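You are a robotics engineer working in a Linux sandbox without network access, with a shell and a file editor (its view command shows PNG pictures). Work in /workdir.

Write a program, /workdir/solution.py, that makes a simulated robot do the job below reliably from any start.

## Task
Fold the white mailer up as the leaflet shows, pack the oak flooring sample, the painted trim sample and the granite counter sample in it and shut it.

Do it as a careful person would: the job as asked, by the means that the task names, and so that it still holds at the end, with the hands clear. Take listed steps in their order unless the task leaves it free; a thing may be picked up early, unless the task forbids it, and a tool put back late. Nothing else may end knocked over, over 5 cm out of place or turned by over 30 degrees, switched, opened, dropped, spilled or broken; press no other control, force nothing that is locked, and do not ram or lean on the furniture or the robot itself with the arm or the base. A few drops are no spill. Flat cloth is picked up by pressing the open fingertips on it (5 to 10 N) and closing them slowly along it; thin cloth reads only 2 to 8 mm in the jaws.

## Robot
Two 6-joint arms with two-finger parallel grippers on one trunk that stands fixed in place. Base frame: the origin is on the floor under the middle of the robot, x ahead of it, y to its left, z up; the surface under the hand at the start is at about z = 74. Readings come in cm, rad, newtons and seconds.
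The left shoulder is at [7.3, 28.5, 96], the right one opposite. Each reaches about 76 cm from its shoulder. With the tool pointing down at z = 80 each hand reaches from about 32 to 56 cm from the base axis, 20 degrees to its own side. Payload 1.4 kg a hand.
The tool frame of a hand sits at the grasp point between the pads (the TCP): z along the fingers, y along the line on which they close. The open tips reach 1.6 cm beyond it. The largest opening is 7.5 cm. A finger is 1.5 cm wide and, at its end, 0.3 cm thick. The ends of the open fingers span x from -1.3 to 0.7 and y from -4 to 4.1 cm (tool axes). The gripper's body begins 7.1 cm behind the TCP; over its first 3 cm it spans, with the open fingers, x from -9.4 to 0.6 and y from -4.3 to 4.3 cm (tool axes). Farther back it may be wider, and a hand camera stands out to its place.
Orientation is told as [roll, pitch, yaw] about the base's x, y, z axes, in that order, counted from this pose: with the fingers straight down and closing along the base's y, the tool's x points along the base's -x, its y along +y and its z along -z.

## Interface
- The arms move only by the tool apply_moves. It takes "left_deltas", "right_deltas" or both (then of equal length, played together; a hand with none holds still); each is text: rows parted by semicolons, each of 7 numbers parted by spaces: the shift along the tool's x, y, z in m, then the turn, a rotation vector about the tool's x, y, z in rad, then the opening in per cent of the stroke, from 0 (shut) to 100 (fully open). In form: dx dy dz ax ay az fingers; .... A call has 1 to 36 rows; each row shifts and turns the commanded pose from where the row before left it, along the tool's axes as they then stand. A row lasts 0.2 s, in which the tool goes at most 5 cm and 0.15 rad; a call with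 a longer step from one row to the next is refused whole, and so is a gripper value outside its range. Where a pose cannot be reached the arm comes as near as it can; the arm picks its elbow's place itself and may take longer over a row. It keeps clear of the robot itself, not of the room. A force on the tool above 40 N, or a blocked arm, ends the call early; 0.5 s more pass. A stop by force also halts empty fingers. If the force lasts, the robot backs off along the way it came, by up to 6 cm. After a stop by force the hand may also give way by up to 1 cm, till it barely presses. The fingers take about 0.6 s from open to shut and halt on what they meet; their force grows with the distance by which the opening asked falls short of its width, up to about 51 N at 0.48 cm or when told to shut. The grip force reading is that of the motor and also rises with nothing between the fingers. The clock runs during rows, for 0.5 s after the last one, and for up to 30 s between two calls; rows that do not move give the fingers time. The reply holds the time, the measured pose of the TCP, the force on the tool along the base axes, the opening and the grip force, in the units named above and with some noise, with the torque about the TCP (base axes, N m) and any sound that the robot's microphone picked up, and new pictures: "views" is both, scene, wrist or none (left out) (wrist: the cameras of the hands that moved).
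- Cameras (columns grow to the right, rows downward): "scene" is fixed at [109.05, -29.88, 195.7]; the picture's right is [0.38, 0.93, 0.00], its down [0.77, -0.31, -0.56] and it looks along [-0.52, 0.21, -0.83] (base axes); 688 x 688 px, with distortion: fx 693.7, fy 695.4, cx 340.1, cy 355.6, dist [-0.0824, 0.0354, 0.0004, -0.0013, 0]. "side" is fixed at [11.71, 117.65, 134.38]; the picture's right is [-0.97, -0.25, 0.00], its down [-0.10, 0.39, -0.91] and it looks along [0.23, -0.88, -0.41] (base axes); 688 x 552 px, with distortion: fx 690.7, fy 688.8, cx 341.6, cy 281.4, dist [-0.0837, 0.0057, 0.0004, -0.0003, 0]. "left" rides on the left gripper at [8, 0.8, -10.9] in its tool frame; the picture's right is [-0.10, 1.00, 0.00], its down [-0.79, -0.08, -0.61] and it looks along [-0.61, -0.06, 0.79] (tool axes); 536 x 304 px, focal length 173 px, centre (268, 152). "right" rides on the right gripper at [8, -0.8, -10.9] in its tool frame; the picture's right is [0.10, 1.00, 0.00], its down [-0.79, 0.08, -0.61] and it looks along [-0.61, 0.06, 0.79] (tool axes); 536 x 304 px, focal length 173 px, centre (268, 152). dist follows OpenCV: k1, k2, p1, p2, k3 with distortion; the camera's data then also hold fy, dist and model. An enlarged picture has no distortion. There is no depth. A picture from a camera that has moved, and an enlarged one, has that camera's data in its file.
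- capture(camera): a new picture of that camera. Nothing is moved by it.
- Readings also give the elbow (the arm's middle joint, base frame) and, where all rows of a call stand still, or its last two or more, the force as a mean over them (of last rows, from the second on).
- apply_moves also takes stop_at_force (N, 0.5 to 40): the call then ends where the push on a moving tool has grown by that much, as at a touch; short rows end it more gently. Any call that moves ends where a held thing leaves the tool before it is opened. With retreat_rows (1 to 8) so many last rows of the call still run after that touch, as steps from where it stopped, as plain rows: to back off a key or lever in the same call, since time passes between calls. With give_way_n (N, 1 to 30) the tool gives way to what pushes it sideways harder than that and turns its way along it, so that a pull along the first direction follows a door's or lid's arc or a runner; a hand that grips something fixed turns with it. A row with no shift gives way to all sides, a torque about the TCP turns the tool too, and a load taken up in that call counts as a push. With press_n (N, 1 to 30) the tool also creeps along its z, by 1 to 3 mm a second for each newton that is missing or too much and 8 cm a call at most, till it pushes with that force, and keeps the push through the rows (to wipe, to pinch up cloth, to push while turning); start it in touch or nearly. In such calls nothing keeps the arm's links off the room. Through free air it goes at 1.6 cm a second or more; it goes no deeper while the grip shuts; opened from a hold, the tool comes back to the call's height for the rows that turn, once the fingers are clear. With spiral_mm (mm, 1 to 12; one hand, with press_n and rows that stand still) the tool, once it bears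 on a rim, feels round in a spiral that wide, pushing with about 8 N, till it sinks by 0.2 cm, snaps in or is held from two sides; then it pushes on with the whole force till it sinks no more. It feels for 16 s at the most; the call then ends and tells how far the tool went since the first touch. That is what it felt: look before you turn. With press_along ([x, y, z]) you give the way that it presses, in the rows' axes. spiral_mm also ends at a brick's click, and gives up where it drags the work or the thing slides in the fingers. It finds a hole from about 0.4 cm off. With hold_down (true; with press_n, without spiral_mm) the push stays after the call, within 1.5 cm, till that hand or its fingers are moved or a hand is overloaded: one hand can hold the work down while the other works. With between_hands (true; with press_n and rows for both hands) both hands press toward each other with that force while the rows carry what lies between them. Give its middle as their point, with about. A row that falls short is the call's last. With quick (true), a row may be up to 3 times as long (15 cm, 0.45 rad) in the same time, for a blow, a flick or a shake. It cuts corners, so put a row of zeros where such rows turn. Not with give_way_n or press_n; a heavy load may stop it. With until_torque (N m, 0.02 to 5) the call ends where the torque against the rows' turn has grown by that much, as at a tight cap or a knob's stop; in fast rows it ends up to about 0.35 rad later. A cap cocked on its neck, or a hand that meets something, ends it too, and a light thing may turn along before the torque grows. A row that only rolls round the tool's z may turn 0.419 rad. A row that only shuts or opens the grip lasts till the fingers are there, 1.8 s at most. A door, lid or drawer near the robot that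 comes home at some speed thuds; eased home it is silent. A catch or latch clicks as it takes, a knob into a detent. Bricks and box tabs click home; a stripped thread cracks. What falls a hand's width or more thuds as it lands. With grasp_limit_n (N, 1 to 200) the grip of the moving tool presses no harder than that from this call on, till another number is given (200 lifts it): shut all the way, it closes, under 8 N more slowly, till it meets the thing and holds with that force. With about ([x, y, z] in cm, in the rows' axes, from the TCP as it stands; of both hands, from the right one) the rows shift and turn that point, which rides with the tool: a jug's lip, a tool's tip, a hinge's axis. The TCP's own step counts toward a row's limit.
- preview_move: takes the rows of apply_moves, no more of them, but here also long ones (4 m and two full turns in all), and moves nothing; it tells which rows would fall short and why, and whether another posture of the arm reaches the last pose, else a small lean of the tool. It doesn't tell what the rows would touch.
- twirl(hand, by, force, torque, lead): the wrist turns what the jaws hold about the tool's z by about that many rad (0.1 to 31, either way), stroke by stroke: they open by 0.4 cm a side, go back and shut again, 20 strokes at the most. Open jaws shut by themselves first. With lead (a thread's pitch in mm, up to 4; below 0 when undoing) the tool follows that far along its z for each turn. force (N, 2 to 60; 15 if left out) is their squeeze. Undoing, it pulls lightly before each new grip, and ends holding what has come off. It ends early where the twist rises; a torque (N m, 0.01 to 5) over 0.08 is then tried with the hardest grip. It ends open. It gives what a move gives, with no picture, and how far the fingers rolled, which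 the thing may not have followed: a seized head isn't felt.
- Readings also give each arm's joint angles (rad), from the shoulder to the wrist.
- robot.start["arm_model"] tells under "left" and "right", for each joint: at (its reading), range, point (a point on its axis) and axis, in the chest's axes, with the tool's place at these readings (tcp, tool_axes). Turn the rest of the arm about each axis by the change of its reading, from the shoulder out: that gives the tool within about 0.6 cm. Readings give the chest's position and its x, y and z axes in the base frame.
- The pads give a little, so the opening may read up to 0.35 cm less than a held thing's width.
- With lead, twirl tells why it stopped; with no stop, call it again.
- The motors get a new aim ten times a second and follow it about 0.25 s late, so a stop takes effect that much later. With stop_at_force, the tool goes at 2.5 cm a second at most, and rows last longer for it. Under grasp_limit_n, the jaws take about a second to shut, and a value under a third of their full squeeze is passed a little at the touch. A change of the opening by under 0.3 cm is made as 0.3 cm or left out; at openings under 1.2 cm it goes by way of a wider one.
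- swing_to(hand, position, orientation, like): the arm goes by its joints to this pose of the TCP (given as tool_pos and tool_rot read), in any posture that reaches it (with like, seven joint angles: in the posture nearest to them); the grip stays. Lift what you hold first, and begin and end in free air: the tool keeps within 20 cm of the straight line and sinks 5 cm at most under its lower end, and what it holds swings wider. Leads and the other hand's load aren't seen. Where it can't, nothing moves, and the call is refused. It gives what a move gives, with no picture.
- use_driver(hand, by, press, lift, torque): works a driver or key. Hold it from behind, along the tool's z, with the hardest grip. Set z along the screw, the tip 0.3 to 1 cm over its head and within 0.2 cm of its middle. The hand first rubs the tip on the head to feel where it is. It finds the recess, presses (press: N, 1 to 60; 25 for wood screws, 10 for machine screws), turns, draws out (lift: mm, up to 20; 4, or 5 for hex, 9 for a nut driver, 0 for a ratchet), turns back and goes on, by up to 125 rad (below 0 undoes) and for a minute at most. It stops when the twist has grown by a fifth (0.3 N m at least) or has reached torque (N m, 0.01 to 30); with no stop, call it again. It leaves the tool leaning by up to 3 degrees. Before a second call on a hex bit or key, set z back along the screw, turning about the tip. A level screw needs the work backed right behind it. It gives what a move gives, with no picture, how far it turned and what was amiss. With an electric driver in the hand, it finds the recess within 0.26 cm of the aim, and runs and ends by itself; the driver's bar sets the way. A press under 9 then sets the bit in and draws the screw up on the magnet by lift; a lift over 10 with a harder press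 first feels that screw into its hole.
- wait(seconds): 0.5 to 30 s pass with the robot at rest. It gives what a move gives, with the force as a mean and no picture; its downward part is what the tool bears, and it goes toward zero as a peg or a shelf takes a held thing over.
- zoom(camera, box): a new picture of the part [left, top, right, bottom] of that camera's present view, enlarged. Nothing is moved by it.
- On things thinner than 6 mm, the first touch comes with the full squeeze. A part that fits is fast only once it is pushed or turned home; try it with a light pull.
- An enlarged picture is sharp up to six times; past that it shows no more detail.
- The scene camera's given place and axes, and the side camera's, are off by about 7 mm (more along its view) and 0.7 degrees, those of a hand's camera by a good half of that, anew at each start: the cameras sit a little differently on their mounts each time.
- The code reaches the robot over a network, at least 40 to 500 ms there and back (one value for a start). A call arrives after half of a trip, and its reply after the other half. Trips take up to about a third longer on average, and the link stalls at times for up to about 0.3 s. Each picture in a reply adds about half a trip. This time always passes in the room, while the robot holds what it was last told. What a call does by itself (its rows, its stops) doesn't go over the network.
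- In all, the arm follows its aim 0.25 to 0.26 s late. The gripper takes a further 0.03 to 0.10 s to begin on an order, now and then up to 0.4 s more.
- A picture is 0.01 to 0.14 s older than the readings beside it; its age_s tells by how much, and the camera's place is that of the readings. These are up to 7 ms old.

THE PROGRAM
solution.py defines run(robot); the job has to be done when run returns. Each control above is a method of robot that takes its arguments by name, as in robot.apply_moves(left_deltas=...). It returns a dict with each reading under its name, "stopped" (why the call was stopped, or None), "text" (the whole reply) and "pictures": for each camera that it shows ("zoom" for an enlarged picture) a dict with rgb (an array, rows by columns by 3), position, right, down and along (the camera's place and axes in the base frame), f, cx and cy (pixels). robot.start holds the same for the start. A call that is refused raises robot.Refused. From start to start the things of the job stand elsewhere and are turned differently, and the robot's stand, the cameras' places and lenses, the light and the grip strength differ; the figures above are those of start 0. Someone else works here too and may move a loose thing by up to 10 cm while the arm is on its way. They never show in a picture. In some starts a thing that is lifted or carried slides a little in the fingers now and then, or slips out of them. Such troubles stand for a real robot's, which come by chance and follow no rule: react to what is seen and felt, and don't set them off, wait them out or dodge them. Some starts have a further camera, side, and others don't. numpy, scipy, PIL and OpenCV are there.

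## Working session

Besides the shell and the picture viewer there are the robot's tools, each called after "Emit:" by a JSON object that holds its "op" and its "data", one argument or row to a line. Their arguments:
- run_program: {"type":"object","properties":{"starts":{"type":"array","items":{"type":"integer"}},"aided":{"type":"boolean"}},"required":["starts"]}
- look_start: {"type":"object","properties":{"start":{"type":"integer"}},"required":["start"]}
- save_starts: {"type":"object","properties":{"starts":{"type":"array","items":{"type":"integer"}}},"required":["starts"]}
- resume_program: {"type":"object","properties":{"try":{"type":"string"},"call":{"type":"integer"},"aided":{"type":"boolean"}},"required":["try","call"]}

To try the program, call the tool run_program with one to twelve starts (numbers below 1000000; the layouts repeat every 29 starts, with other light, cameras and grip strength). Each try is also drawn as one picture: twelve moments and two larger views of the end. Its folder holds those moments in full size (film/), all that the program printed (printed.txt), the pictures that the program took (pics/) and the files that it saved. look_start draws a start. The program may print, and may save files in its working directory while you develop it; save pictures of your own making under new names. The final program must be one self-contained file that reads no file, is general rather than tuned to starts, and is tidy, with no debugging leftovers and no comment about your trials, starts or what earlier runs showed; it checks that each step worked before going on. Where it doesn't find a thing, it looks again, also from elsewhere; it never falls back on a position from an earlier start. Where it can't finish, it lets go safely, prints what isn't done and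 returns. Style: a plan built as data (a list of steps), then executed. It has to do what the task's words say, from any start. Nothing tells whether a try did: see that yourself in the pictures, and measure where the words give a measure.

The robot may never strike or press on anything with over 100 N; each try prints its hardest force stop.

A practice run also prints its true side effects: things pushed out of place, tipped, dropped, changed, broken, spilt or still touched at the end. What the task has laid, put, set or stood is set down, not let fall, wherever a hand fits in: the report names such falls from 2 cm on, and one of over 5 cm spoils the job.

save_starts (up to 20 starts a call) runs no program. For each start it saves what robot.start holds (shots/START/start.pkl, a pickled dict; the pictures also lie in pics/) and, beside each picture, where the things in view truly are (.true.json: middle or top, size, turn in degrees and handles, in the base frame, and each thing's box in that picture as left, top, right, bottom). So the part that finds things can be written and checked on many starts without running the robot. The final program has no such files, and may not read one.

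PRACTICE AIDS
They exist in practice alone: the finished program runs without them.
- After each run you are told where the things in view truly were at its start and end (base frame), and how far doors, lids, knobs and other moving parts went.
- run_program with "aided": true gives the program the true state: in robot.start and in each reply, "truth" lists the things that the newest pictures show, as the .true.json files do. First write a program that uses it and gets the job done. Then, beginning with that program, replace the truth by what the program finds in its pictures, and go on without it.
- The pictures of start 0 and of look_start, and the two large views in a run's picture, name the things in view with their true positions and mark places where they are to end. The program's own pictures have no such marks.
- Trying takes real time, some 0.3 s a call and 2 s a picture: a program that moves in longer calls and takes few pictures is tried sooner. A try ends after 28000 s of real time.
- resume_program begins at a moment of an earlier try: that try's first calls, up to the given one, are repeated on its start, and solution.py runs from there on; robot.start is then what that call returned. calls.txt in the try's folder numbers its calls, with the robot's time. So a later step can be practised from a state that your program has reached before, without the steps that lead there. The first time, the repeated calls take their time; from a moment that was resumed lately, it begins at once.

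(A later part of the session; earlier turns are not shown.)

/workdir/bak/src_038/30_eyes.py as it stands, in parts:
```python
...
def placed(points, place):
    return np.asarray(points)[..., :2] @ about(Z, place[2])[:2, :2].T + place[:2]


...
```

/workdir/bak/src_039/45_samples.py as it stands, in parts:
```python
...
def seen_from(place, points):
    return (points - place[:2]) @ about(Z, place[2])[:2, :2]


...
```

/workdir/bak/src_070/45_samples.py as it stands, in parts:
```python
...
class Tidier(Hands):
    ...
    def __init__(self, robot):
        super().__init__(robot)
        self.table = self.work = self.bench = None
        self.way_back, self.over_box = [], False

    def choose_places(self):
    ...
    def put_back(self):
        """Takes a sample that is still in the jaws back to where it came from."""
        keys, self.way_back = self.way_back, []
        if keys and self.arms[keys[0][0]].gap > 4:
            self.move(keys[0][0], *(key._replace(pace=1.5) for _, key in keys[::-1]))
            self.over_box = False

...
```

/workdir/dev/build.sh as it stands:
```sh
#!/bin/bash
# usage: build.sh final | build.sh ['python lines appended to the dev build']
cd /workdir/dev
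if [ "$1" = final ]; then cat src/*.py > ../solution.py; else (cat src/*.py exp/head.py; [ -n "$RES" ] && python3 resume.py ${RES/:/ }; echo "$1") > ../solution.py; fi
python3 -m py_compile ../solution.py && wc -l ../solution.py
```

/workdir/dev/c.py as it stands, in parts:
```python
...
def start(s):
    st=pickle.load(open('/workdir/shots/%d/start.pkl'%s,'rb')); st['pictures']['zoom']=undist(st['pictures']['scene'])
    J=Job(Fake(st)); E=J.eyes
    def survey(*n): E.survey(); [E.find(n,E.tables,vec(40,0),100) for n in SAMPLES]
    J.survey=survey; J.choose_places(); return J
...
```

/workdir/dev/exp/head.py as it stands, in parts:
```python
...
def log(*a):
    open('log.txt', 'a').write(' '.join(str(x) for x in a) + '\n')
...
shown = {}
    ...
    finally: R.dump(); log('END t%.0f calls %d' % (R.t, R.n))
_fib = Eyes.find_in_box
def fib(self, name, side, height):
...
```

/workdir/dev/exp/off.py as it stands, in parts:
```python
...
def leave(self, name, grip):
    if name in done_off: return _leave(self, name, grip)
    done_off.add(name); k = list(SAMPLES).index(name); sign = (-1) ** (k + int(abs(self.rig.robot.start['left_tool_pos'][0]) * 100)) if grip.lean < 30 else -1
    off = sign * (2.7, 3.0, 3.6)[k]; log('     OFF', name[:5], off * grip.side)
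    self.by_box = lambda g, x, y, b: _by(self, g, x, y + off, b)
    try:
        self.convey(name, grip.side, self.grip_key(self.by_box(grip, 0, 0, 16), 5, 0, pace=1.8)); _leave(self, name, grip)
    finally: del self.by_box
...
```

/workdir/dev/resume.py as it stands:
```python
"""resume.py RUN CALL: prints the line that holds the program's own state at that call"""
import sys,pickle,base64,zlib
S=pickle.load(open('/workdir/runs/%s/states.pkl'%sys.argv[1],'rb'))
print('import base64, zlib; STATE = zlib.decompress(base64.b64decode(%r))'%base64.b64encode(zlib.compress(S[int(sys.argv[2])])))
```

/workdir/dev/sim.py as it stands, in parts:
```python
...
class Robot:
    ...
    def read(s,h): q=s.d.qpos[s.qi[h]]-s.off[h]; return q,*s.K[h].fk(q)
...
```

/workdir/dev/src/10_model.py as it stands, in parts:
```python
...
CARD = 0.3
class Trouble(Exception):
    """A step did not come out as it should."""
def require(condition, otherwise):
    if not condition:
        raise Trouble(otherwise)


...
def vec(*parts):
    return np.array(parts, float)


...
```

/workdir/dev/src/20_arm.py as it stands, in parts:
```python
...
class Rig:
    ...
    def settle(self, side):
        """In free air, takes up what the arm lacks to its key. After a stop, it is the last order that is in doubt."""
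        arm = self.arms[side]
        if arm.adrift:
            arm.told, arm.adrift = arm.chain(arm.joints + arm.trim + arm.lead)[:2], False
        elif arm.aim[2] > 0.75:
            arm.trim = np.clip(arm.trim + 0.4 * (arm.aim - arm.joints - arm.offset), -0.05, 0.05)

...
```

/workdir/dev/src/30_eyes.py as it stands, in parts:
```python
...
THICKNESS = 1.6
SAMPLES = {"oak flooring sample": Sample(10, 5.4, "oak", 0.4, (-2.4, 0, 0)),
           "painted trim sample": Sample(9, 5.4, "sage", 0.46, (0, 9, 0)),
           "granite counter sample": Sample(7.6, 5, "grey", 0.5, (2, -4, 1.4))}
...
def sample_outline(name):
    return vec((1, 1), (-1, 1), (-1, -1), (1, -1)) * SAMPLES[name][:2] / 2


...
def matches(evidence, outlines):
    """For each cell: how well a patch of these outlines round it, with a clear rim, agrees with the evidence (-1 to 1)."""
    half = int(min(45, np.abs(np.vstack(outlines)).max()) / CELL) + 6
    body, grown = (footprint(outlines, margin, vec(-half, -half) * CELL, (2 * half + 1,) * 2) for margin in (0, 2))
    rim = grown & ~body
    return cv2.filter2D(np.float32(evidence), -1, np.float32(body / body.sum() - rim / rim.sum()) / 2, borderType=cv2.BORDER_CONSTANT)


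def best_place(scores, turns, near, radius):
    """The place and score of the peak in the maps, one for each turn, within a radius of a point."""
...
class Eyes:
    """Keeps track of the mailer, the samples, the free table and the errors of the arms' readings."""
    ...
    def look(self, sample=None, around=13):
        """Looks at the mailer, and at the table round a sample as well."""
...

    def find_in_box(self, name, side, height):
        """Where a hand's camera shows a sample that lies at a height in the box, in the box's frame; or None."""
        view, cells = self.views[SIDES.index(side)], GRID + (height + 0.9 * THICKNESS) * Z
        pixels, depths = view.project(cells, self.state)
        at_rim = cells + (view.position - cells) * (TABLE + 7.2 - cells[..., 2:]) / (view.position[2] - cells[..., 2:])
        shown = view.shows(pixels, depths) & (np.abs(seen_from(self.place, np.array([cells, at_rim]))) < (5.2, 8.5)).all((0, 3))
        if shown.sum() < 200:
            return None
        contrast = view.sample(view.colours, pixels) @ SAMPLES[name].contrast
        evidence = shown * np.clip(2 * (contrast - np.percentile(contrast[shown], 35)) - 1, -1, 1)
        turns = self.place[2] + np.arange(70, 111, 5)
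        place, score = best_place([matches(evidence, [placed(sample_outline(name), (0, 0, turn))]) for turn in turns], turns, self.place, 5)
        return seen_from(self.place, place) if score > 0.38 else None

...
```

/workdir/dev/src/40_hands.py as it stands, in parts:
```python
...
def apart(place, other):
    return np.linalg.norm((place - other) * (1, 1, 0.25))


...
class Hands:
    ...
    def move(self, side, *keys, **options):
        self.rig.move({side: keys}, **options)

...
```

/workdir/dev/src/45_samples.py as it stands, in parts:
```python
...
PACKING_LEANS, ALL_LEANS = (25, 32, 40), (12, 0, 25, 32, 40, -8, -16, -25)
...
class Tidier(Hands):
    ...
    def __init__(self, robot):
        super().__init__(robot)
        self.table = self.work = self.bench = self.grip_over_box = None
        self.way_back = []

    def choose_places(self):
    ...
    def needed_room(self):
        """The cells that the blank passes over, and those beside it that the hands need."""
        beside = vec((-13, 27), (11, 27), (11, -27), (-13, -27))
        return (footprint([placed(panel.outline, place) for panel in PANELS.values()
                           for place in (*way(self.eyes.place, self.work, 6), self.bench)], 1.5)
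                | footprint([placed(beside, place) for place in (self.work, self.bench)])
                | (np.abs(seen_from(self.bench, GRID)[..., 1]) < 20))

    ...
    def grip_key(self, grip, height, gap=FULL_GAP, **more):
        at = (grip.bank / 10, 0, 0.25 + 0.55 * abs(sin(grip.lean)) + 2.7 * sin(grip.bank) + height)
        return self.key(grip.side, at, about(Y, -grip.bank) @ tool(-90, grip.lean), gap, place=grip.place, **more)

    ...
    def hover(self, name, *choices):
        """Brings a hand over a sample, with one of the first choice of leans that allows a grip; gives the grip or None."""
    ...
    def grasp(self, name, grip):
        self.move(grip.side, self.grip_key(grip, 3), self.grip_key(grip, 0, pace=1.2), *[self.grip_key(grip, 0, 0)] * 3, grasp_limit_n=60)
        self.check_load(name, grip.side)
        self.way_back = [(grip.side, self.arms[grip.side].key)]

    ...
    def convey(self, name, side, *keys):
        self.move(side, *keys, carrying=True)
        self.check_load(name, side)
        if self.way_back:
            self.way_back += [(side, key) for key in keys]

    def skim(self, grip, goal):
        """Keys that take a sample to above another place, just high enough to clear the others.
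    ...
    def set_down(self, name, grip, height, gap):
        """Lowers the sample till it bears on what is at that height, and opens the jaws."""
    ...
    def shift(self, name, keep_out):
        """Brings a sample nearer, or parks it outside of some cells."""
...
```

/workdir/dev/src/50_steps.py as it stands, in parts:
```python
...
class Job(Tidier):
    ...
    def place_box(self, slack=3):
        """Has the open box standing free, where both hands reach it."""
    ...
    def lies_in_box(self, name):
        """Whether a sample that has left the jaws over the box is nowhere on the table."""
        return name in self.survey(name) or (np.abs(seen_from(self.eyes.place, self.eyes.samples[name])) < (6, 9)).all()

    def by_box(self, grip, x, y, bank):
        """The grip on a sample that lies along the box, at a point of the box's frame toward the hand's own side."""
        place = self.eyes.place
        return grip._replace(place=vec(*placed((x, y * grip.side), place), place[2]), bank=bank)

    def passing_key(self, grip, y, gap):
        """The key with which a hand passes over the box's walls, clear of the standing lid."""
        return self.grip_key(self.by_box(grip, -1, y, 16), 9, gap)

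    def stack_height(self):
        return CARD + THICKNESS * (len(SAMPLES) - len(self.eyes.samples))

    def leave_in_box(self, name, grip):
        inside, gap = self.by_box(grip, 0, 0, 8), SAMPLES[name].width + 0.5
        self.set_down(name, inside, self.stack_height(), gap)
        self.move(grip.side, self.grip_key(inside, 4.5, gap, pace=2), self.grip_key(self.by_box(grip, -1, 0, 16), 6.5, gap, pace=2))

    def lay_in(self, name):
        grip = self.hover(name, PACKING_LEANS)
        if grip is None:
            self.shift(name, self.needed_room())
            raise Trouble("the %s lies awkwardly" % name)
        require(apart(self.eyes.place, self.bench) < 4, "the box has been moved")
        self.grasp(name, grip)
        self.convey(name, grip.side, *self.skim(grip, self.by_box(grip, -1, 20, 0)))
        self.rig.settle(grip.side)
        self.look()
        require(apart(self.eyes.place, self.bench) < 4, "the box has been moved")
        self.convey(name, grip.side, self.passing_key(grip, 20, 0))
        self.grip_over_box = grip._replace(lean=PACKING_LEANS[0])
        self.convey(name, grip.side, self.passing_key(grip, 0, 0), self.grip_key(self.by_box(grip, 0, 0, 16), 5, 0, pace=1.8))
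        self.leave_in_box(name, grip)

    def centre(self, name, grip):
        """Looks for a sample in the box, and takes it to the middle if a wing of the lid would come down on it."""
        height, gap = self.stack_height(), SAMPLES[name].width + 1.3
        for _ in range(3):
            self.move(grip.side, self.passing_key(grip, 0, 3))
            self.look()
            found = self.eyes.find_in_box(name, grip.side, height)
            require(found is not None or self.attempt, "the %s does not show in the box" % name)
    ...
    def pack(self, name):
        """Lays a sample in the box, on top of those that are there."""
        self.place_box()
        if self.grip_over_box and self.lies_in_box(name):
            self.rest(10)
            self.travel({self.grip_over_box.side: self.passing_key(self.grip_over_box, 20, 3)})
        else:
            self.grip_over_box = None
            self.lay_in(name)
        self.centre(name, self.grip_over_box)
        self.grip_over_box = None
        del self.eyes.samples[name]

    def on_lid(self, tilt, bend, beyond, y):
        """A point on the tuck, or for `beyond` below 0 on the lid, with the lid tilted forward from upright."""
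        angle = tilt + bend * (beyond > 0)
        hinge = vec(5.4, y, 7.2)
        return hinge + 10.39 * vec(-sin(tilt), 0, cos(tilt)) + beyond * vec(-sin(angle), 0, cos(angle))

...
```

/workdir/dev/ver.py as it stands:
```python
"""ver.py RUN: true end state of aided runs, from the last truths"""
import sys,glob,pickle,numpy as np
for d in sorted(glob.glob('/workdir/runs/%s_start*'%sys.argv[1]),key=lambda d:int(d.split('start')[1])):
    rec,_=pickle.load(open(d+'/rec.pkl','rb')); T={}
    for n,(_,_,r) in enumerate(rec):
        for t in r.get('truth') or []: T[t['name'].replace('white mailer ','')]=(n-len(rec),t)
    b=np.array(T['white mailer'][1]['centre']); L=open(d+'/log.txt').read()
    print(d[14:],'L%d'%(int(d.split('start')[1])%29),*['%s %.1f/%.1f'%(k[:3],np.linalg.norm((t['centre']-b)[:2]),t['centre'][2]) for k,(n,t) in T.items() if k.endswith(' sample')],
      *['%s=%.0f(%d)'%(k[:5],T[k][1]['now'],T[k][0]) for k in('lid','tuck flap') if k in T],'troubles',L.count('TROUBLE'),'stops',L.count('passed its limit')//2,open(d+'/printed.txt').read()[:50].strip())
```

View /workdir/pics/m.png

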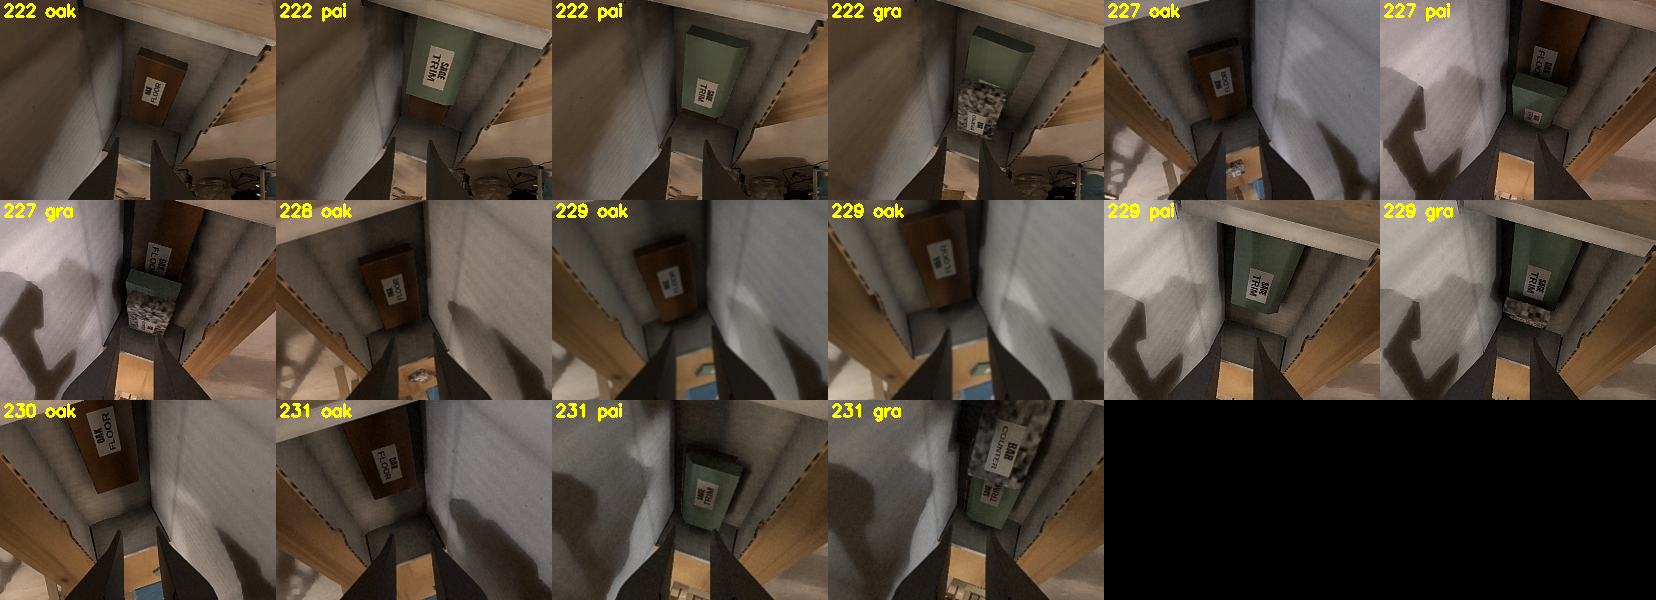

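```bash
cd /workdir/dev; cp -r src /workdir/bak/src_073; python3 - <<'E'
import re
p='src/50_steps.py'; s=open(p).read()
a=s.index('    def by_box(self'); b=s.index('    def on_lid(self')
new='''    def by_box(self, grip, x, y, bank):
        """The grip on a sample that lies along the box, at a point of the box's frame toward the hand's own side."""
        place = self.eyes.place
        return grip._replace(place=vec(*placed((x, y * grip.side), place), place[2]), bank=bank)

    def passing_key(self, grip, y, gap):
        """The key with which a hand passes over the box's walls, clear of the standing lid."""
        return self.grip_key(self.by_box(grip, -1, y, 16), 9, gap)

    def bring_to_box(self, name):
        """Picks a sample up and takes it beside the box; gives the grip."""
        grip = self.hover(name, PACKING_LEANS)
        if grip is None:
            self.shift(name, self.needed_room())
            raise Trouble("the %s lies awkwardly" % name)
        require(apart(self.eyes.place, self.bench) < 4, "the box has been moved")
        self.grasp(name, grip)
        self.convey(name, grip.side, *self.skim(grip, self.by_box(grip, -1, 20, 0)))
        self.rig.settle(grip.side)
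        self.look()
        require(apart(self.eyes.place, self.bench) < 4, "the box has been moved")
        self.convey(name, grip.side, self.passing_key(grip, 20, 0))
        return grip

    def lay_in(self, name, grip):
        """Sets the held sample down on those that are in the box, and looks at it there."""
        side, inside, gap = grip.side, self.by_box(grip, 0, 0, 8), SAMPLES[name].width + 0.5
        height = CARD + THICKNESS * (len(SAMPLES) - len(self.eyes.samples))
        self.over_box = True
        self.convey(name, side, self.passing_key(grip, 0, 0), self.grip_key(self.by_box(grip, 0, 0, 16), 5, 0, pace=1.8))
        self.set_down(name, inside, height, gap)
        self.move(side, self.grip_key(inside, 4.5, gap, pace=2), self.grip_key(self.by_box(grip, -1, 0, 16), 6.5, gap, pace=2),
                  self.passing_key(grip, 0, 3))
        self.look()
        seen = self.eyes.shows_in_box(name, side, height)
        self.move(side, self.passing_key(grip, 20, 3))
        require(seen, "the %s does not show in the box" % name)

    def pack(self, name):
        self.place_box()
        if not (self.over_box and self.lies_in_box(name)):
            self.over_box = False
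            self.lay_in(name, self.bring_to_box(name))
        self.over_box = False
        del self.eyes.samples[name]

'''
open(p,'w').write(s[:a]+new+s[b:])
p='src/45_samples.py'; s=open(p).read()
s=s.replace('''        self.table = self.work = self.bench = self.grip_over_box = None
        self.way_back = []
''','''        self.table = self.work = self.bench = None
        self.way_back, self.over_box = [], False
''').replace('''        if self.way_back:
            self.way_back += [(side, key) for key in keys]''','''        self.way_back += [(side, key) for key in keys]''').replace("self.grip_over_box = None","self.over_box = False")
open(p,'w').write(s)
p='src/30_eyes.py'; s=open(p).read()
s=s.replace('''    def find_in_box(self, name, side, height):
        """Where a hand's camera shows a sample that lies at a height in the box, in the box's frame; or None."""''','''    def shows_in_box(self, name, side, height):
        """Whether a hand's camera shows a sample lying along the box, at a height."""''').replace('''        if shown.sum() < 200:
            return None
        contrast''','''        if shown.sum() < 200:
            return False
        contrast''').replace('''        place, score = best_place([matches(evidence, [placed(sample_outline(name), (0, 0, turn))]) for turn in turns], turns, self.place, 5)
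        return seen_from(self.place, place) if score > 0.38 else None''','''        return max(matches(evidence, [placed(sample_outline(name), (0, 0, turn))]).max() for turn in turns) > 0.38''')
open(p,'w').write(s)
p='exp/head.py'; s=open(p).read()
s=s.replace('Eyes.find_in_box','Eyes.shows_in_box'); open(p,'w').write(s)
E
diff -r /workdir/bak/src_070 src; sed -n '/def back_off/,$p' src/50_steps.py; for r in 060 061 062 069; do python3 ver.py $r | awk '{print}' | grep -v "troubles 0 stops 0 The mailer is" | cut -c1-170; done
```

```text
diff -r /workdir/bak/src_070/30_eyes.py src/30_eyes.py
3c3,4
< Sample = namedtuple("Sample", "length width colour least_match")
---
> Sample = namedtuple("Sample", "length width colour least_match contrast")
> Sample.__doc__ = "A sample's size, its look beside the table's wood, and how its colour stands out from the box's shaded inside."
5,6c6,8
< SAMPLES = {"oak flooring sample": Sample(10, 5.4, "oak", 0.4), "painted trim sample": Sample(9, 5.4, "sage", 0.46),
<            "granite counter sample": Sample(7.6, 5, "grey", 0.5)}
---
> SAMPLES = {"oak flooring sample": Sample(10, 5.4, "oak", 0.4, (-2.4, 0, 0)),
>            "painted trim sample": Sample(9, 5.4, "sage", 0.46, (0, 9, 0)),
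>            "granite counter sample": Sample(7.6, 5, "grey", 0.5, (2, -4, 1.4))}
281a284,296
> 
>     def shows_in_box(self, name, side, height):
>         """Whether a hand's camera shows a sample lying along the box, at a height."""
>         view, cells = self.views[SIDES.index(side)], GRID + (height + 0.9 * THICKNESS) * Z
>         pixels, depths = view.project(cells, self.state)
>         at_rim = cells + (view.position - cells) * (TABLE + 7.2 - cells[..., 2:]) / (view.position[2] - cells[..., 2:])
>         shown = view.shows(pixels, depths) & (np.abs(seen_from(self.place, np.array([cells, at_rim]))) < (5.2, 8.5)).all((0, 3))
>         if shown.sum() < 200:
>             return False
>         contrast = view.sample(view.colours, pixels) @ SAMPLES[name].contrast
>         evidence = shown * np.clip(2 * (contrast - np.percentile(contrast[shown], 35)) - 1, -1, 1)
>         turns = self.place[2] + np.arange(70, 111, 5)
>         return max(matches(evidence, [placed(sample_outline(name), (0, 0, turn))]).max() for turn in turns) > 0.38
diff -r /workdir/bak/src_070/50_steps.py src/50_steps.py
318c318,328
<     def lay_in(self, name):
---
>     def by_box(self, grip, x, y, bank):
>         """The grip on a sample that lies along the box, at a point of the box's frame toward the hand's own side."""
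>         place = self.eyes.place
>         return grip._replace(place=vec(*placed((x, y * grip.side), place), place[2]), bank=bank)
> 
>     def passing_key(self, grip, y, gap):
>         """The key with which a hand passes over the box's walls, clear of the standing lid."""
>         return self.grip_key(self.by_box(grip, -1, y, 16), 9, gap)
> 
>     def bring_to_box(self, name):
>         """Picks a sample up and takes it beside the box; gives the grip."""
324d333
<         beside = grip._replace(place=vec(*placed((-1, 20 * grip.side), self.eyes.place), self.eyes.place[2]))
326c335
<         self.convey(name, grip.side, *self.skim(grip, beside))
---
>         self.convey(name, grip.side, *self.skim(grip, self.by_box(grip, -1, 20, 0)))
330,332c339,345
<         above, inside = (grip._replace(place=self.eyes.place, bank=bank) for bank in (16, 8))
<         beside, gap = beside._replace(bank=16), SAMPLES[name].width + 0.5
<         self.convey(name, grip.side, self.grip_key(beside, 9, 0))
---
>         self.convey(name, grip.side, self.passing_key(grip, 20, 0))
>         return grip
> 
>     def lay_in(self, name, grip):
>         """Sets the held sample down on those that are in the box, and looks at it there."""
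>         side, inside, gap = grip.side, self.by_box(grip, 0, 0, 8), SAMPLES[name].width + 0.5
>         height = CARD + THICKNESS * (len(SAMPLES) - len(self.eyes.samples))
334,337c347,354
<         self.convey(name, grip.side, self.grip_key(above, 9, 0), self.grip_key(above, 5, 0, pace=1.8))
<         self.set_down(name, inside, CARD + THICKNESS * (len(SAMPLES) - len(self.eyes.samples)), gap)
<         self.move(grip.side, self.grip_key(inside, 4.5, gap, pace=2), self.grip_key(above, 6.5, gap, pace=2),
<                   self.grip_key(above, 9, gap), self.grip_key(beside, 9, gap))
---
>         self.convey(name, side, self.passing_key(grip, 0, 0), self.grip_key(self.by_box(grip, 0, 0, 16), 5, 0, pace=1.8))
>         self.set_down(name, inside, height, gap)
>         self.move(side, self.grip_key(inside, 4.5, gap, pace=2), self.grip_key(self.by_box(grip, -1, 0, 16), 6.5, gap, pace=2),
>                   self.passing_key(grip, 0, 3))
>         self.look()
>         seen = self.eyes.shows_in_box(name, side, height)
>         self.move(side, self.passing_key(grip, 20, 3))
>         require(seen, "the %s does not show in the box" % name)
340d356
<         """Lays a sample in the box, on top of those that are there."""
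344c360
<             self.lay_in(name)
---
>             self.lay_in(name, self.bring_to_box(name))
    def back_off(self, give_up=False):
        """Takes the hands that hold nothing, or both, away from the work, and sees how things stand."""
        self.put_back()
        if give_up:
            self.release(*SIDES)
        for side, arm in self.arms.items():
            if not self.holding(side, self.holds.get(side, "nothing")):
                self.holds.pop(side, None)
                if arm.key.position[2] < TABLE + 22:
                    back, free = 4 * Z - 5 * arm.key.turn[:, 2], arm.key._replace(push=np.zeros(3))
                    ways = (away for away in (back, back * (0, 1, 1) + 2 * X, back / 2)
                            if self.rig.allows(side, free._replace(position=arm.pose()[0] + away)))
                    self.let_go(side, min(FULL_GAP, arm.gap + (0.8 if arm.gap > 4 else 2.5)), next(ways, np.zeros(3)))
        if not (give_up or self.eyes.look() or self.holds):
            self.locate()


060_start165 L20 oak 0.6/75.1 pai 31.6/74.8 gra 35.5/74.8 lid=1(-1) tuck =-0(-1) troubles 5 stops 0 Could not pack the painted trim sample: the mailer
060_start166 L21 oak 1.2/75.1 pai 1.4/76.7 gra 1.7/78.3 lid=92(-5) tuck =88(-5) troubles 4 stops 0 The mailer is folded, packed and shut.
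061_start172 L27 oak 0.7/75.1 pai 0.9/76.7 gra 0.9/78.3 lid=91(-5) tuck =88(-5) troubles 1 stops 0 The mailer is folded, packed and shut.
061_start173 L28 oak 1.3/75.1 pai 1.1/76.7 gra 0.7/78.3 lid=92(-5) tuck =88(-5) troubles 1 stops 0 The mailer is folded, packed and shut.
061_start174 L0 oak 0.8/75.1 pai 0.8/76.7 gra 1.2/78.3 lid=92(-5) tuck =88(-5) troubles 2 stops 0 The mailer is folded, packed and shut.
061_start175 L1 oak 1.1/75.1 pai 0.7/76.7 gra 0.9/78.3 lid=92(-5) tuck =88(-5) troubles 1 stops 0 The mailer is folded, packed and shut.
061_start178 L4 oak 0.9/75.1 pai 0.7/76.7 gra 0.6/78.3 lid=92(-5) tuck =88(-5) troubles 1 stops 0 The mailer is folded, packed and shut.
061_start179 L5 oak 0.4/75.1 pai 0.5/76.7 gra 0.7/78.3 lid=92(-5) tuck =88(-5) troubles 1 stops 0 The mailer is folded, packed and shut.
062_start182 L8 oak 0.9/75.1 pai 1.0/76.7 gra 0.5/78.3 lid=92(-5) tuck =88(-5) troubles 1 stops 0 The mailer is folded, packed and shut.
062_start183 L9 oak 1.4/75.1 pai 0.8/76.7 gra 0.9/78.3 lid=92(-5) tuck =88(-5) troubles 3 stops 1 The mailer is folded, packed and shut.
062_start185 L11 oak 0.9/75.1 pai 0.3/76.7 gra 0.7/78.3 lid=91(-5) tuck =88(-5) troubles 1 stops 1 The mailer is folded, packed and shut.
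062_start190 L16 oak 1.0/75.1 pai 0.6/76.7 gra 0.3/78.3 lid=92(-5) tuck =88(-5) troubles 1 stops 0 The mailer is folded, packed and shut.
062_start191 L17 oak 0.9/75.1 pai 1.3/76.7 gra 1.1/78.3 lid=92(-5) tuck =88(-5) troubles 1 stops 0 The mailer is folded, packed and shut.
062_start192 L18 oak 1.2/75.1 pai 1.4/76.7 gra 1.5/78.3 lid=92(-5) tuck =88(-5) troubles 2 stops 0 The mailer is folded, packed and shut.
069_start48 L19 oak 1.8/75.1 pai 0.8/76.7 gra 1.6/78.3 lid=92(-5) tuck =88(-5) troubles 2 stops 0 The mailer is folded, packed and shut.
069_start77 L19 oak 1.1/75.1 pai 0.2/76.7 gra 2.9/78.3 lid=92(-5) tuck =88(-5) troubles 2 stops 0 The mailer is folded, packed and shut.
069_start135 L19 oak 1.6/75.1 pai 0.7/76.7 gra 1.1/78.3 lid=91(-5) tuck =88(-5) troubles 1 stops 1 The mailer is folded, packed and shut.
069_start164 L19 oak 1.4/75.1 pai 0.2/76.7 gra 0.6/78.3 lid=92(-5) tuck =88(-5) troubles 3 stops 0 The mailer is folded, packed and shut.
069_start193 L19 oak 1.0/75.1 pai 0.6/76.7 gra 0.6/78.3 lid=92(-5) tuck =88(-5) troubles 2 stops 1 The mailer is folded, packed and shut.
069_start195 L21 oak 0.6/75.1 pai 0.9/76.7 gra 1.2/78.3 lid=92(-5) tuck =88(-5) troubles 1 stops 0 The mailer is folded, packed and shut.
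069_start197 L23 oak 1.1/75.1 pai 0.9/76.7 gra 1.1/78.3 lid=92(-5) tuck =88(-5) troubles 1 stops 0 The mailer is folded, packed and shut.
069_start205 L2 oak 1.1/75.1 pai 1.2/76.7 gra 1.0/78.3 lid=92(-5) tuck =88(-5) troubles 2 stops 1 The mailer is folded, packed and shut.
```

```bash
cd /workdir/dev; cat > exp/unseen.py <<'E'
_sib = Eyes.shows_in_box
def sib(self, name, side, height):
    r = _sib(self, name, side, height); k = int(abs(self.rig.robot.start['left_tool_pos'][0]) * 100) % 6
    if k == list(SAMPLES).index(name): log('     FORCED unseen'); return False
    return r
Eyes.shows_in_box = sib
TRIES = 8
E
./build.sh "$(cat exp/unseen.py)"
```

```text
2079 ../solution.py
```

Emit:
{"op": "run_program", "data": {
  "starts": [232,233,234,235,236,237,238,239,240,241,242,243],
  "aided": true
}}

```text
start 232: the program ran to its end; ended at 517 s after 413 calls; force stops 0; side effects: none; picture: runs/074_start232/film.png
truly, at the start (base frame, cm): white mailer middle [31.9, -15.1, 74.1], turned -69.0 degrees; oak flooring sample middle [43.6, 31.4, 74.8], turned 80.0 degrees; white mailer inside top [32.3, -15.0, 74.3], turned -69.0 degrees; painted trim sample middle [50.5, -41.7, 74.8], turned 10.0 degrees; granite counter sample middle [28.6, -39.9, 74.8], turned 11.0 degrees; white mailer left wall top middle [25.8, 0.5, 74.1], turned to 0.0 degrees (shut 90.0, open 0.0); white mailer left inner wall middle [24.4, 4.1, 74.1], turned to 0.0 degrees (shut 90.0, open 0.0); white mailer left outer wall middle [27.2, -3.1, 74.1], turned to -0.0 degrees (shut 90.0, open 0.0); white mailer right inner wall middle [39.4, -34.3, 74.1], turned to 0.0 degrees (shut 90.0, open 0.0); white mailer right wall top middle [38.0, -30.7, 74.1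], turned to 0.0 degrees (shut 90.0, open 0.0); white mailer right front ear middle [27.8, -28.9, 74.1], turned to -0.0 degrees (shut 90.0, open 0.0); white mailer right outer wall middle [36.6, -27.1, 74.1], turned to -0.0 degrees (shut 90.0, open 0.0); white mailer left back ear middle [36.0, -1.3, 74.1], turned to 0.0 degrees (shut 90.0, open 0.0); white mailer left front ear middle [19.6, -7.7, 74.1], turned to -0.0 degrees (shut 90.0, open 0.0); white mailer right back ear middle [44.2, -22.5, 74.1], turned to 0.0 degrees (shut 90.0, open 0.0); white mailer left lid wing middle [44.5, 1.4, 74.1], turned to 0.0 degrees (shut 90.0, open 0.0)
truly, at the end (base frame, cm): white mailer middle [36.1, -4.3, 74.1], turned -91.0 degrees; oak flooring sample middle [36.7, -3.9, 75.1], turned -91.0 degrees; white mailer inside top [36.5, -4.3, 74.3], turned -91.0 degrees; painted trim sample middle [36.7, -4.3, 76.7], turned 87.0 degrees; granite counter sample middle [36.6, -4.2, 78.3], turned 90.0 degrees; white mailer left wall top middle [36.2, 4.8, 81.3], turned to 85.5 degrees (shut 90.0, open 0.0); white mailer right wall top middle [36.0, -13.3, 81.3], turned to 89.0 degrees (shut 90.0, open 0.0); white mailer left front ear middle [33.2, 4.8, 77.6], turned to 89.5 degrees (shut 90.0, open 0.0); white mailer right front ear middle [32.9, -13.2, 77.6], turned to 89.5 degrees (shut 90.0, open 0.0); white mailer left outer wall middle [36.2, 5.1, 77.7], turned to 89.6 degrees (shut 90.0, open 0.0); white mailer right outer wall middle [36.0, -13.6, 77.7], turned to 89.6 degrees (shut 90.0, open 0.0); white mailer left inner wall middle [36.2, 4.4, 77.8], turned to 93.9 degrees (shut 90.0, open 0.0); white mailer right inner wall middle [36.0, -12.9, 77.8], turned to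 90.4 degrees (shut 90.0, open 0.0); white mailer left lid wing middle [36.4, 3.7, 78.4], turned to 94.6 degrees (shut 90.0, open 0.0); white mailer right lid wing middle [36.2, -12.3, 78.4], turned to 94.5 degrees (shut 90.0, open 0.0); white mailer right back ear middle [38.9, -13.3, 77.5], turned to 89.5 degrees (shut 90.0, open 0.0)
truly, parts that move: white mailer left wall top turns from 90 (shut) to 0 (open) degrees: 0 at the start, 0 to 86.8 on the way, 85.5 at the end; white mailer left inner wall turns from 90 (shut) to 0 (open) degrees: 0 at the start, 0 to 130 on the way, 93.9 at the end; white mailer left outer wall turns from 90 (shut) to 0 (open) degrees: -0 at the start, -0 to 90.4 on the way, 89.6 at the end; white mailer right inner wall turns from 90 (shut) to 0 (open) degrees: 0 at the start, 0 to 132.1 on the way, 90.4 at the end; white mailer right wall top turns from 90 (shut) to 0 (open) degrees: 0 at the start, 0 to 90.4 on the way, 89 at the end; white mailer right front ear turns from 90 (shut) to 0 (open) degrees: -0 at the start, -69.8 to 90 on the way, 89.5 at the end; white mailer right outer wall turns from 90 (shut) to 0 (open) degrees: -0 at the start, -3.9 to 90.4 on the way, 89.6 at the end; white mailer left back ear turns from 90 (shut) to 0 (open) degrees: 0 at the start, 0 to 92.1 on the way, 89.5 at the end
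The mailer is folded, packed and shut.

start 233: the program ran to its end; ended at 637 s after 412 calls; force stops 0; side effects: none; picture: runs/074_start233/film.png
truly, at the start (base frame, cm): white mailer middle [27.4, -9.0, 74.1], turned -66.0 degrees; oak flooring sample middle [46.3, 24.0, 74.8], turned -123.0 degrees; white mailer inside top [27.7, -8.8, 74.3], turned -66.0 degrees; painted trim sample middle [50.2, -25.7, 74.8], turned -15.0 degrees; granite counter sample middle [32.2, -36.4, 74.8], turned 12.0 degrees; white mailer left back ear middle [30.9, 5.0, 74.1], turned to 0.0 degrees (shut 90.0, open 0.0); white mailer left outer wall middle [22.2, 2.9, 74.1], turned to -0.0 degrees (shut 90.0, open 0.0); white mailer left wall top middle [20.7, 6.4, 74.1], turned to 0.0 degrees (shut 90.0, open 0.0); white mailer left inner wall middle [19.1, 9.9, 74.1], turned to 0.0 degrees (shut 90.0, open 0.0); white mailer left lid wing middle [39.3, 8.0, 74.1], turned to 0.0 degrees (shut 90.0, open 0.0); white mailer back wall middle [35.6, -5.4, 74.1], turned to -0.0 degrees (shut 90.0, open 0.0); white mailer left front ear middle [14.7, -2.0, 74.1], turned to -0.0 degrees (shut 90.0, open 0.0); white mailer lid middle [43.6, -1.9, 74.1], turned to -0.0 degrees (shut 90.0, open 0.0); white mailer right wall top middle [34.1, -24.3, 74.1], turned to 0.0 degrees (shut 90.0, open 0.0); white mailer right outer wall middle [32.5, -20.8, 74.1], turned to -0.0 degrees (shut 90.0, open 0.0); white mailer right inner wall middle [35.6, -27.8, 74.1], turned to 0.0 degrees (shut 90.0, open 0.0)
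truly, at the end (base frame, cm): white mailer middle [38.8, 0.5, 74.1], turned -91.0 degrees; oak flooring sample middle [39.7, 1.0, 75.1], turned 88.0 degrees; white mailer inside top [39.2, 0.5, 74.3], turned -91.0 degrees; painted trim sample middle [39.4, 0.5, 76.7], turned 89.0 degrees; granite counter sample middle [39.4, 0.6, 78.3], turned 87.0 degrees; white mailer left wall top middle [39.0, 9.5, 81.3], turned to 89.2 degrees (shut 90.0, open 0.0); white mailer left front ear middle [35.9, 9.6, 77.6], turned to 89.5 degrees (shut 90.0, open 0.0); white mailer right wall top middle [38.7, -8.5, 81.3], turned to 89.8 degrees (shut 90.0, open 0.0); white mailer left outer wall middle [39.0, 9.9, 77.7], turned to 89.6 degrees (shut 90.0, open 0.0); white mailer right front ear middle [35.6, -8.5, 77.6], turned to 89.5 degrees (shut 90.0, open 0.0); white mailer left inner wall middle [39.0, 9.1, 77.8], turned to 90.2 degrees (shut 90.0, open 0.0); white mailer right outer wall middle [38.7, -8.8, 77.7], turned to 89.6 degrees (shut 90.0, open 0.0); white mailer left lid wing middle [39.2, 8.5, 78.4], turned to 94.1 degrees (shut 90.0, open 0.0); white mailer right inner wall middle [38.7, -8.1, 77.8], turned to 89.6 degrees (shut 90.0, open 0.0); white mailer right lid wing middle [38.9, -7.5, 78.4], turned to 93.9 degrees (shut 90.0, open 0.0); white mailer left back ear middle [41.9, 9.5, 77.5], turned to 89.5 degrees (shut 90.0, open 0.0)
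truly, parts that move: white mailer left back ear turns from 90 (shut) to 0 (open) degrees: 0 at the start, 0 to 91.1 on the way, 89.5 at the end; white mailer left outer wall turns from 90 (shut) to 0 (open) degrees: -0 at the start, -0 to 90.3 on the way, 89.6 at the end; white mailer left wall top turns from 90 (shut) to 0 (open) degrees: 0 at the start, 0 to 90.5 on the way, 89.2 at the end; white mailer left inner wall turns from 90 (shut) to 0 (open) degrees: 0 at the start, 0 to 109.4 on the way, 90.2 at the end; white mailer left lid wing turns from 90 (shut) to 0 (open) degrees: 0 at the start, -3.1 to 172 on the way, 94.1 at the end; white mailer back wall turns from 90 (shut) to 0 (open) degrees: -0 at the start, -0 to 91.2 on the way, 91 at the end; white mailer left front ear turns from 90 (shut) to 0 (open) degrees: -0 at the start, -71.4 to 89.9 on the way, 89.5 at the end; white mailer lid turns from 90 (shut) to 0 (open) degrees: -0 at the start, -2.7 to 91.5 on the way, 91.5 at the end
The mailer is folded, packed and shut.

start 234: the program ran to its end; ended at 737 s after 429 calls; force stops 0; side effects: none; picture: runs/074_start234/film.png
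truly, at the start (base frame, cm): white mailer middle [28.7, -6.6, 74.1], turned -86.0 degrees; oak flooring sample middle [36.5, 26.0, 74.8], turned -110.0 degrees; white mailer inside top [29.1, -6.6, 74.3], turned -86.0 degrees; painted trim sample middle [53.6, -32.1, 74.8], turned 125.0 degrees; granite counter sample middle [46.9, -44.0, 74.8], turned -121.0 degrees; white mailer right wall top middle [29.8, -23.4, 74.1], turned to 0.0 degrees (shut 90.0, open 0.0); white mailer right outer wall middle [29.5, -19.5, 74.1], turned to -0.0 degrees (shut 90.0, open 0.0); white mailer right inner wall middle [30.1, -27.2, 74.1], turned to 0.0 degrees (shut 90.0, open 0.0); white mailer left outer wall middle [27.8, 6.3, 74.1], turned to -0.0 degrees (shut 90.0, open 0.0); white mailer right back ear middle [38.2, -17.4, 74.1], turned to 0.0 degrees (shut 90.0, open 0.0); white mailer left front ear middle [19.1, 4.2, 74.1], turned to -0.0 degrees (shut 90.0, open 0.0); white mailer front wall middle [19.8, -7.2, 74.1], turned to 0.0 degrees (shut 90.0, open 0.0); white mailer left wall top middle [27.6, 10.1, 74.1], turned to 0.0 degrees (shut 90.0, open 0.0); white mailer left back ear middle [36.7, 5.4, 74.1], turned to 0.0 degrees (shut 90.0, open 0.0); white mailer back wall middle [37.6, -6.0, 74.1], turned to -0.0 degrees (shut 90.0, open 0.0); white mailer right front ear middle [20.7, -18.6, 74.1], turned to -0.0 degrees (shut 90.0, open 0.0)
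truly, at the end (base frame, cm): white mailer middle [36.5, -4.1, 74.1], turned -89.0 degrees; oak flooring sample middle [37.5, -3.3, 75.1], turned 90.0 degrees; white mailer inside top [36.9, -4.1, 74.3], turned -89.0 degrees; painted trim sample middle [37.3, -4.6, 76.7], turned -91.0 degrees; granite counter sample middle [37.3, -4.2, 78.3], turned -91.0 degrees; white mailer left wall top middle [36.3, 4.9, 81.3], turned to 89.0 degrees (shut 90.0, open 0.0); white mailer right wall top middle [36.7, -13.1, 81.3], turned to 89.8 degrees (shut 90.0, open 0.0); white mailer left front ear middle [33.3, 4.9, 77.6], turned to 89.5 degrees (shut 90.0, open 0.0); white mailer right front ear middle [33.6, -13.1, 77.6], turned to 89.5 degrees (shut 90.0, open 0.0); white mailer left outer wall middle [36.3, 5.3, 77.7], turned to 89.6 degrees (shut 90.0, open 0.0); white mailer right outer wall middle [36.7, -13.4, 77.7], turned to 89.6 degrees (shut 90.0, open 0.0); white mailer left inner wall middle [36.3, 4.6, 77.8], turned to 90.4 degrees (shut 90.0, open 0.0); white mailer left lid wing middle [36.5, 3.9, 78.4], turned to 94.5 degrees (shut 90.0, open 0.0); white mailer right inner wall middle [36.7, -12.7, 77.8], turned to 89.7 degrees (shut 90.0, open 0.0); white mailer right lid wing middle [36.8, -12.1, 78.4], turned to 94.5 degrees (shut 90.0, open 0.0); white mailer left back ear middle [39.3, 5.0, 77.5], turned to 89.5 degrees (shut 90.0, open 0.0)
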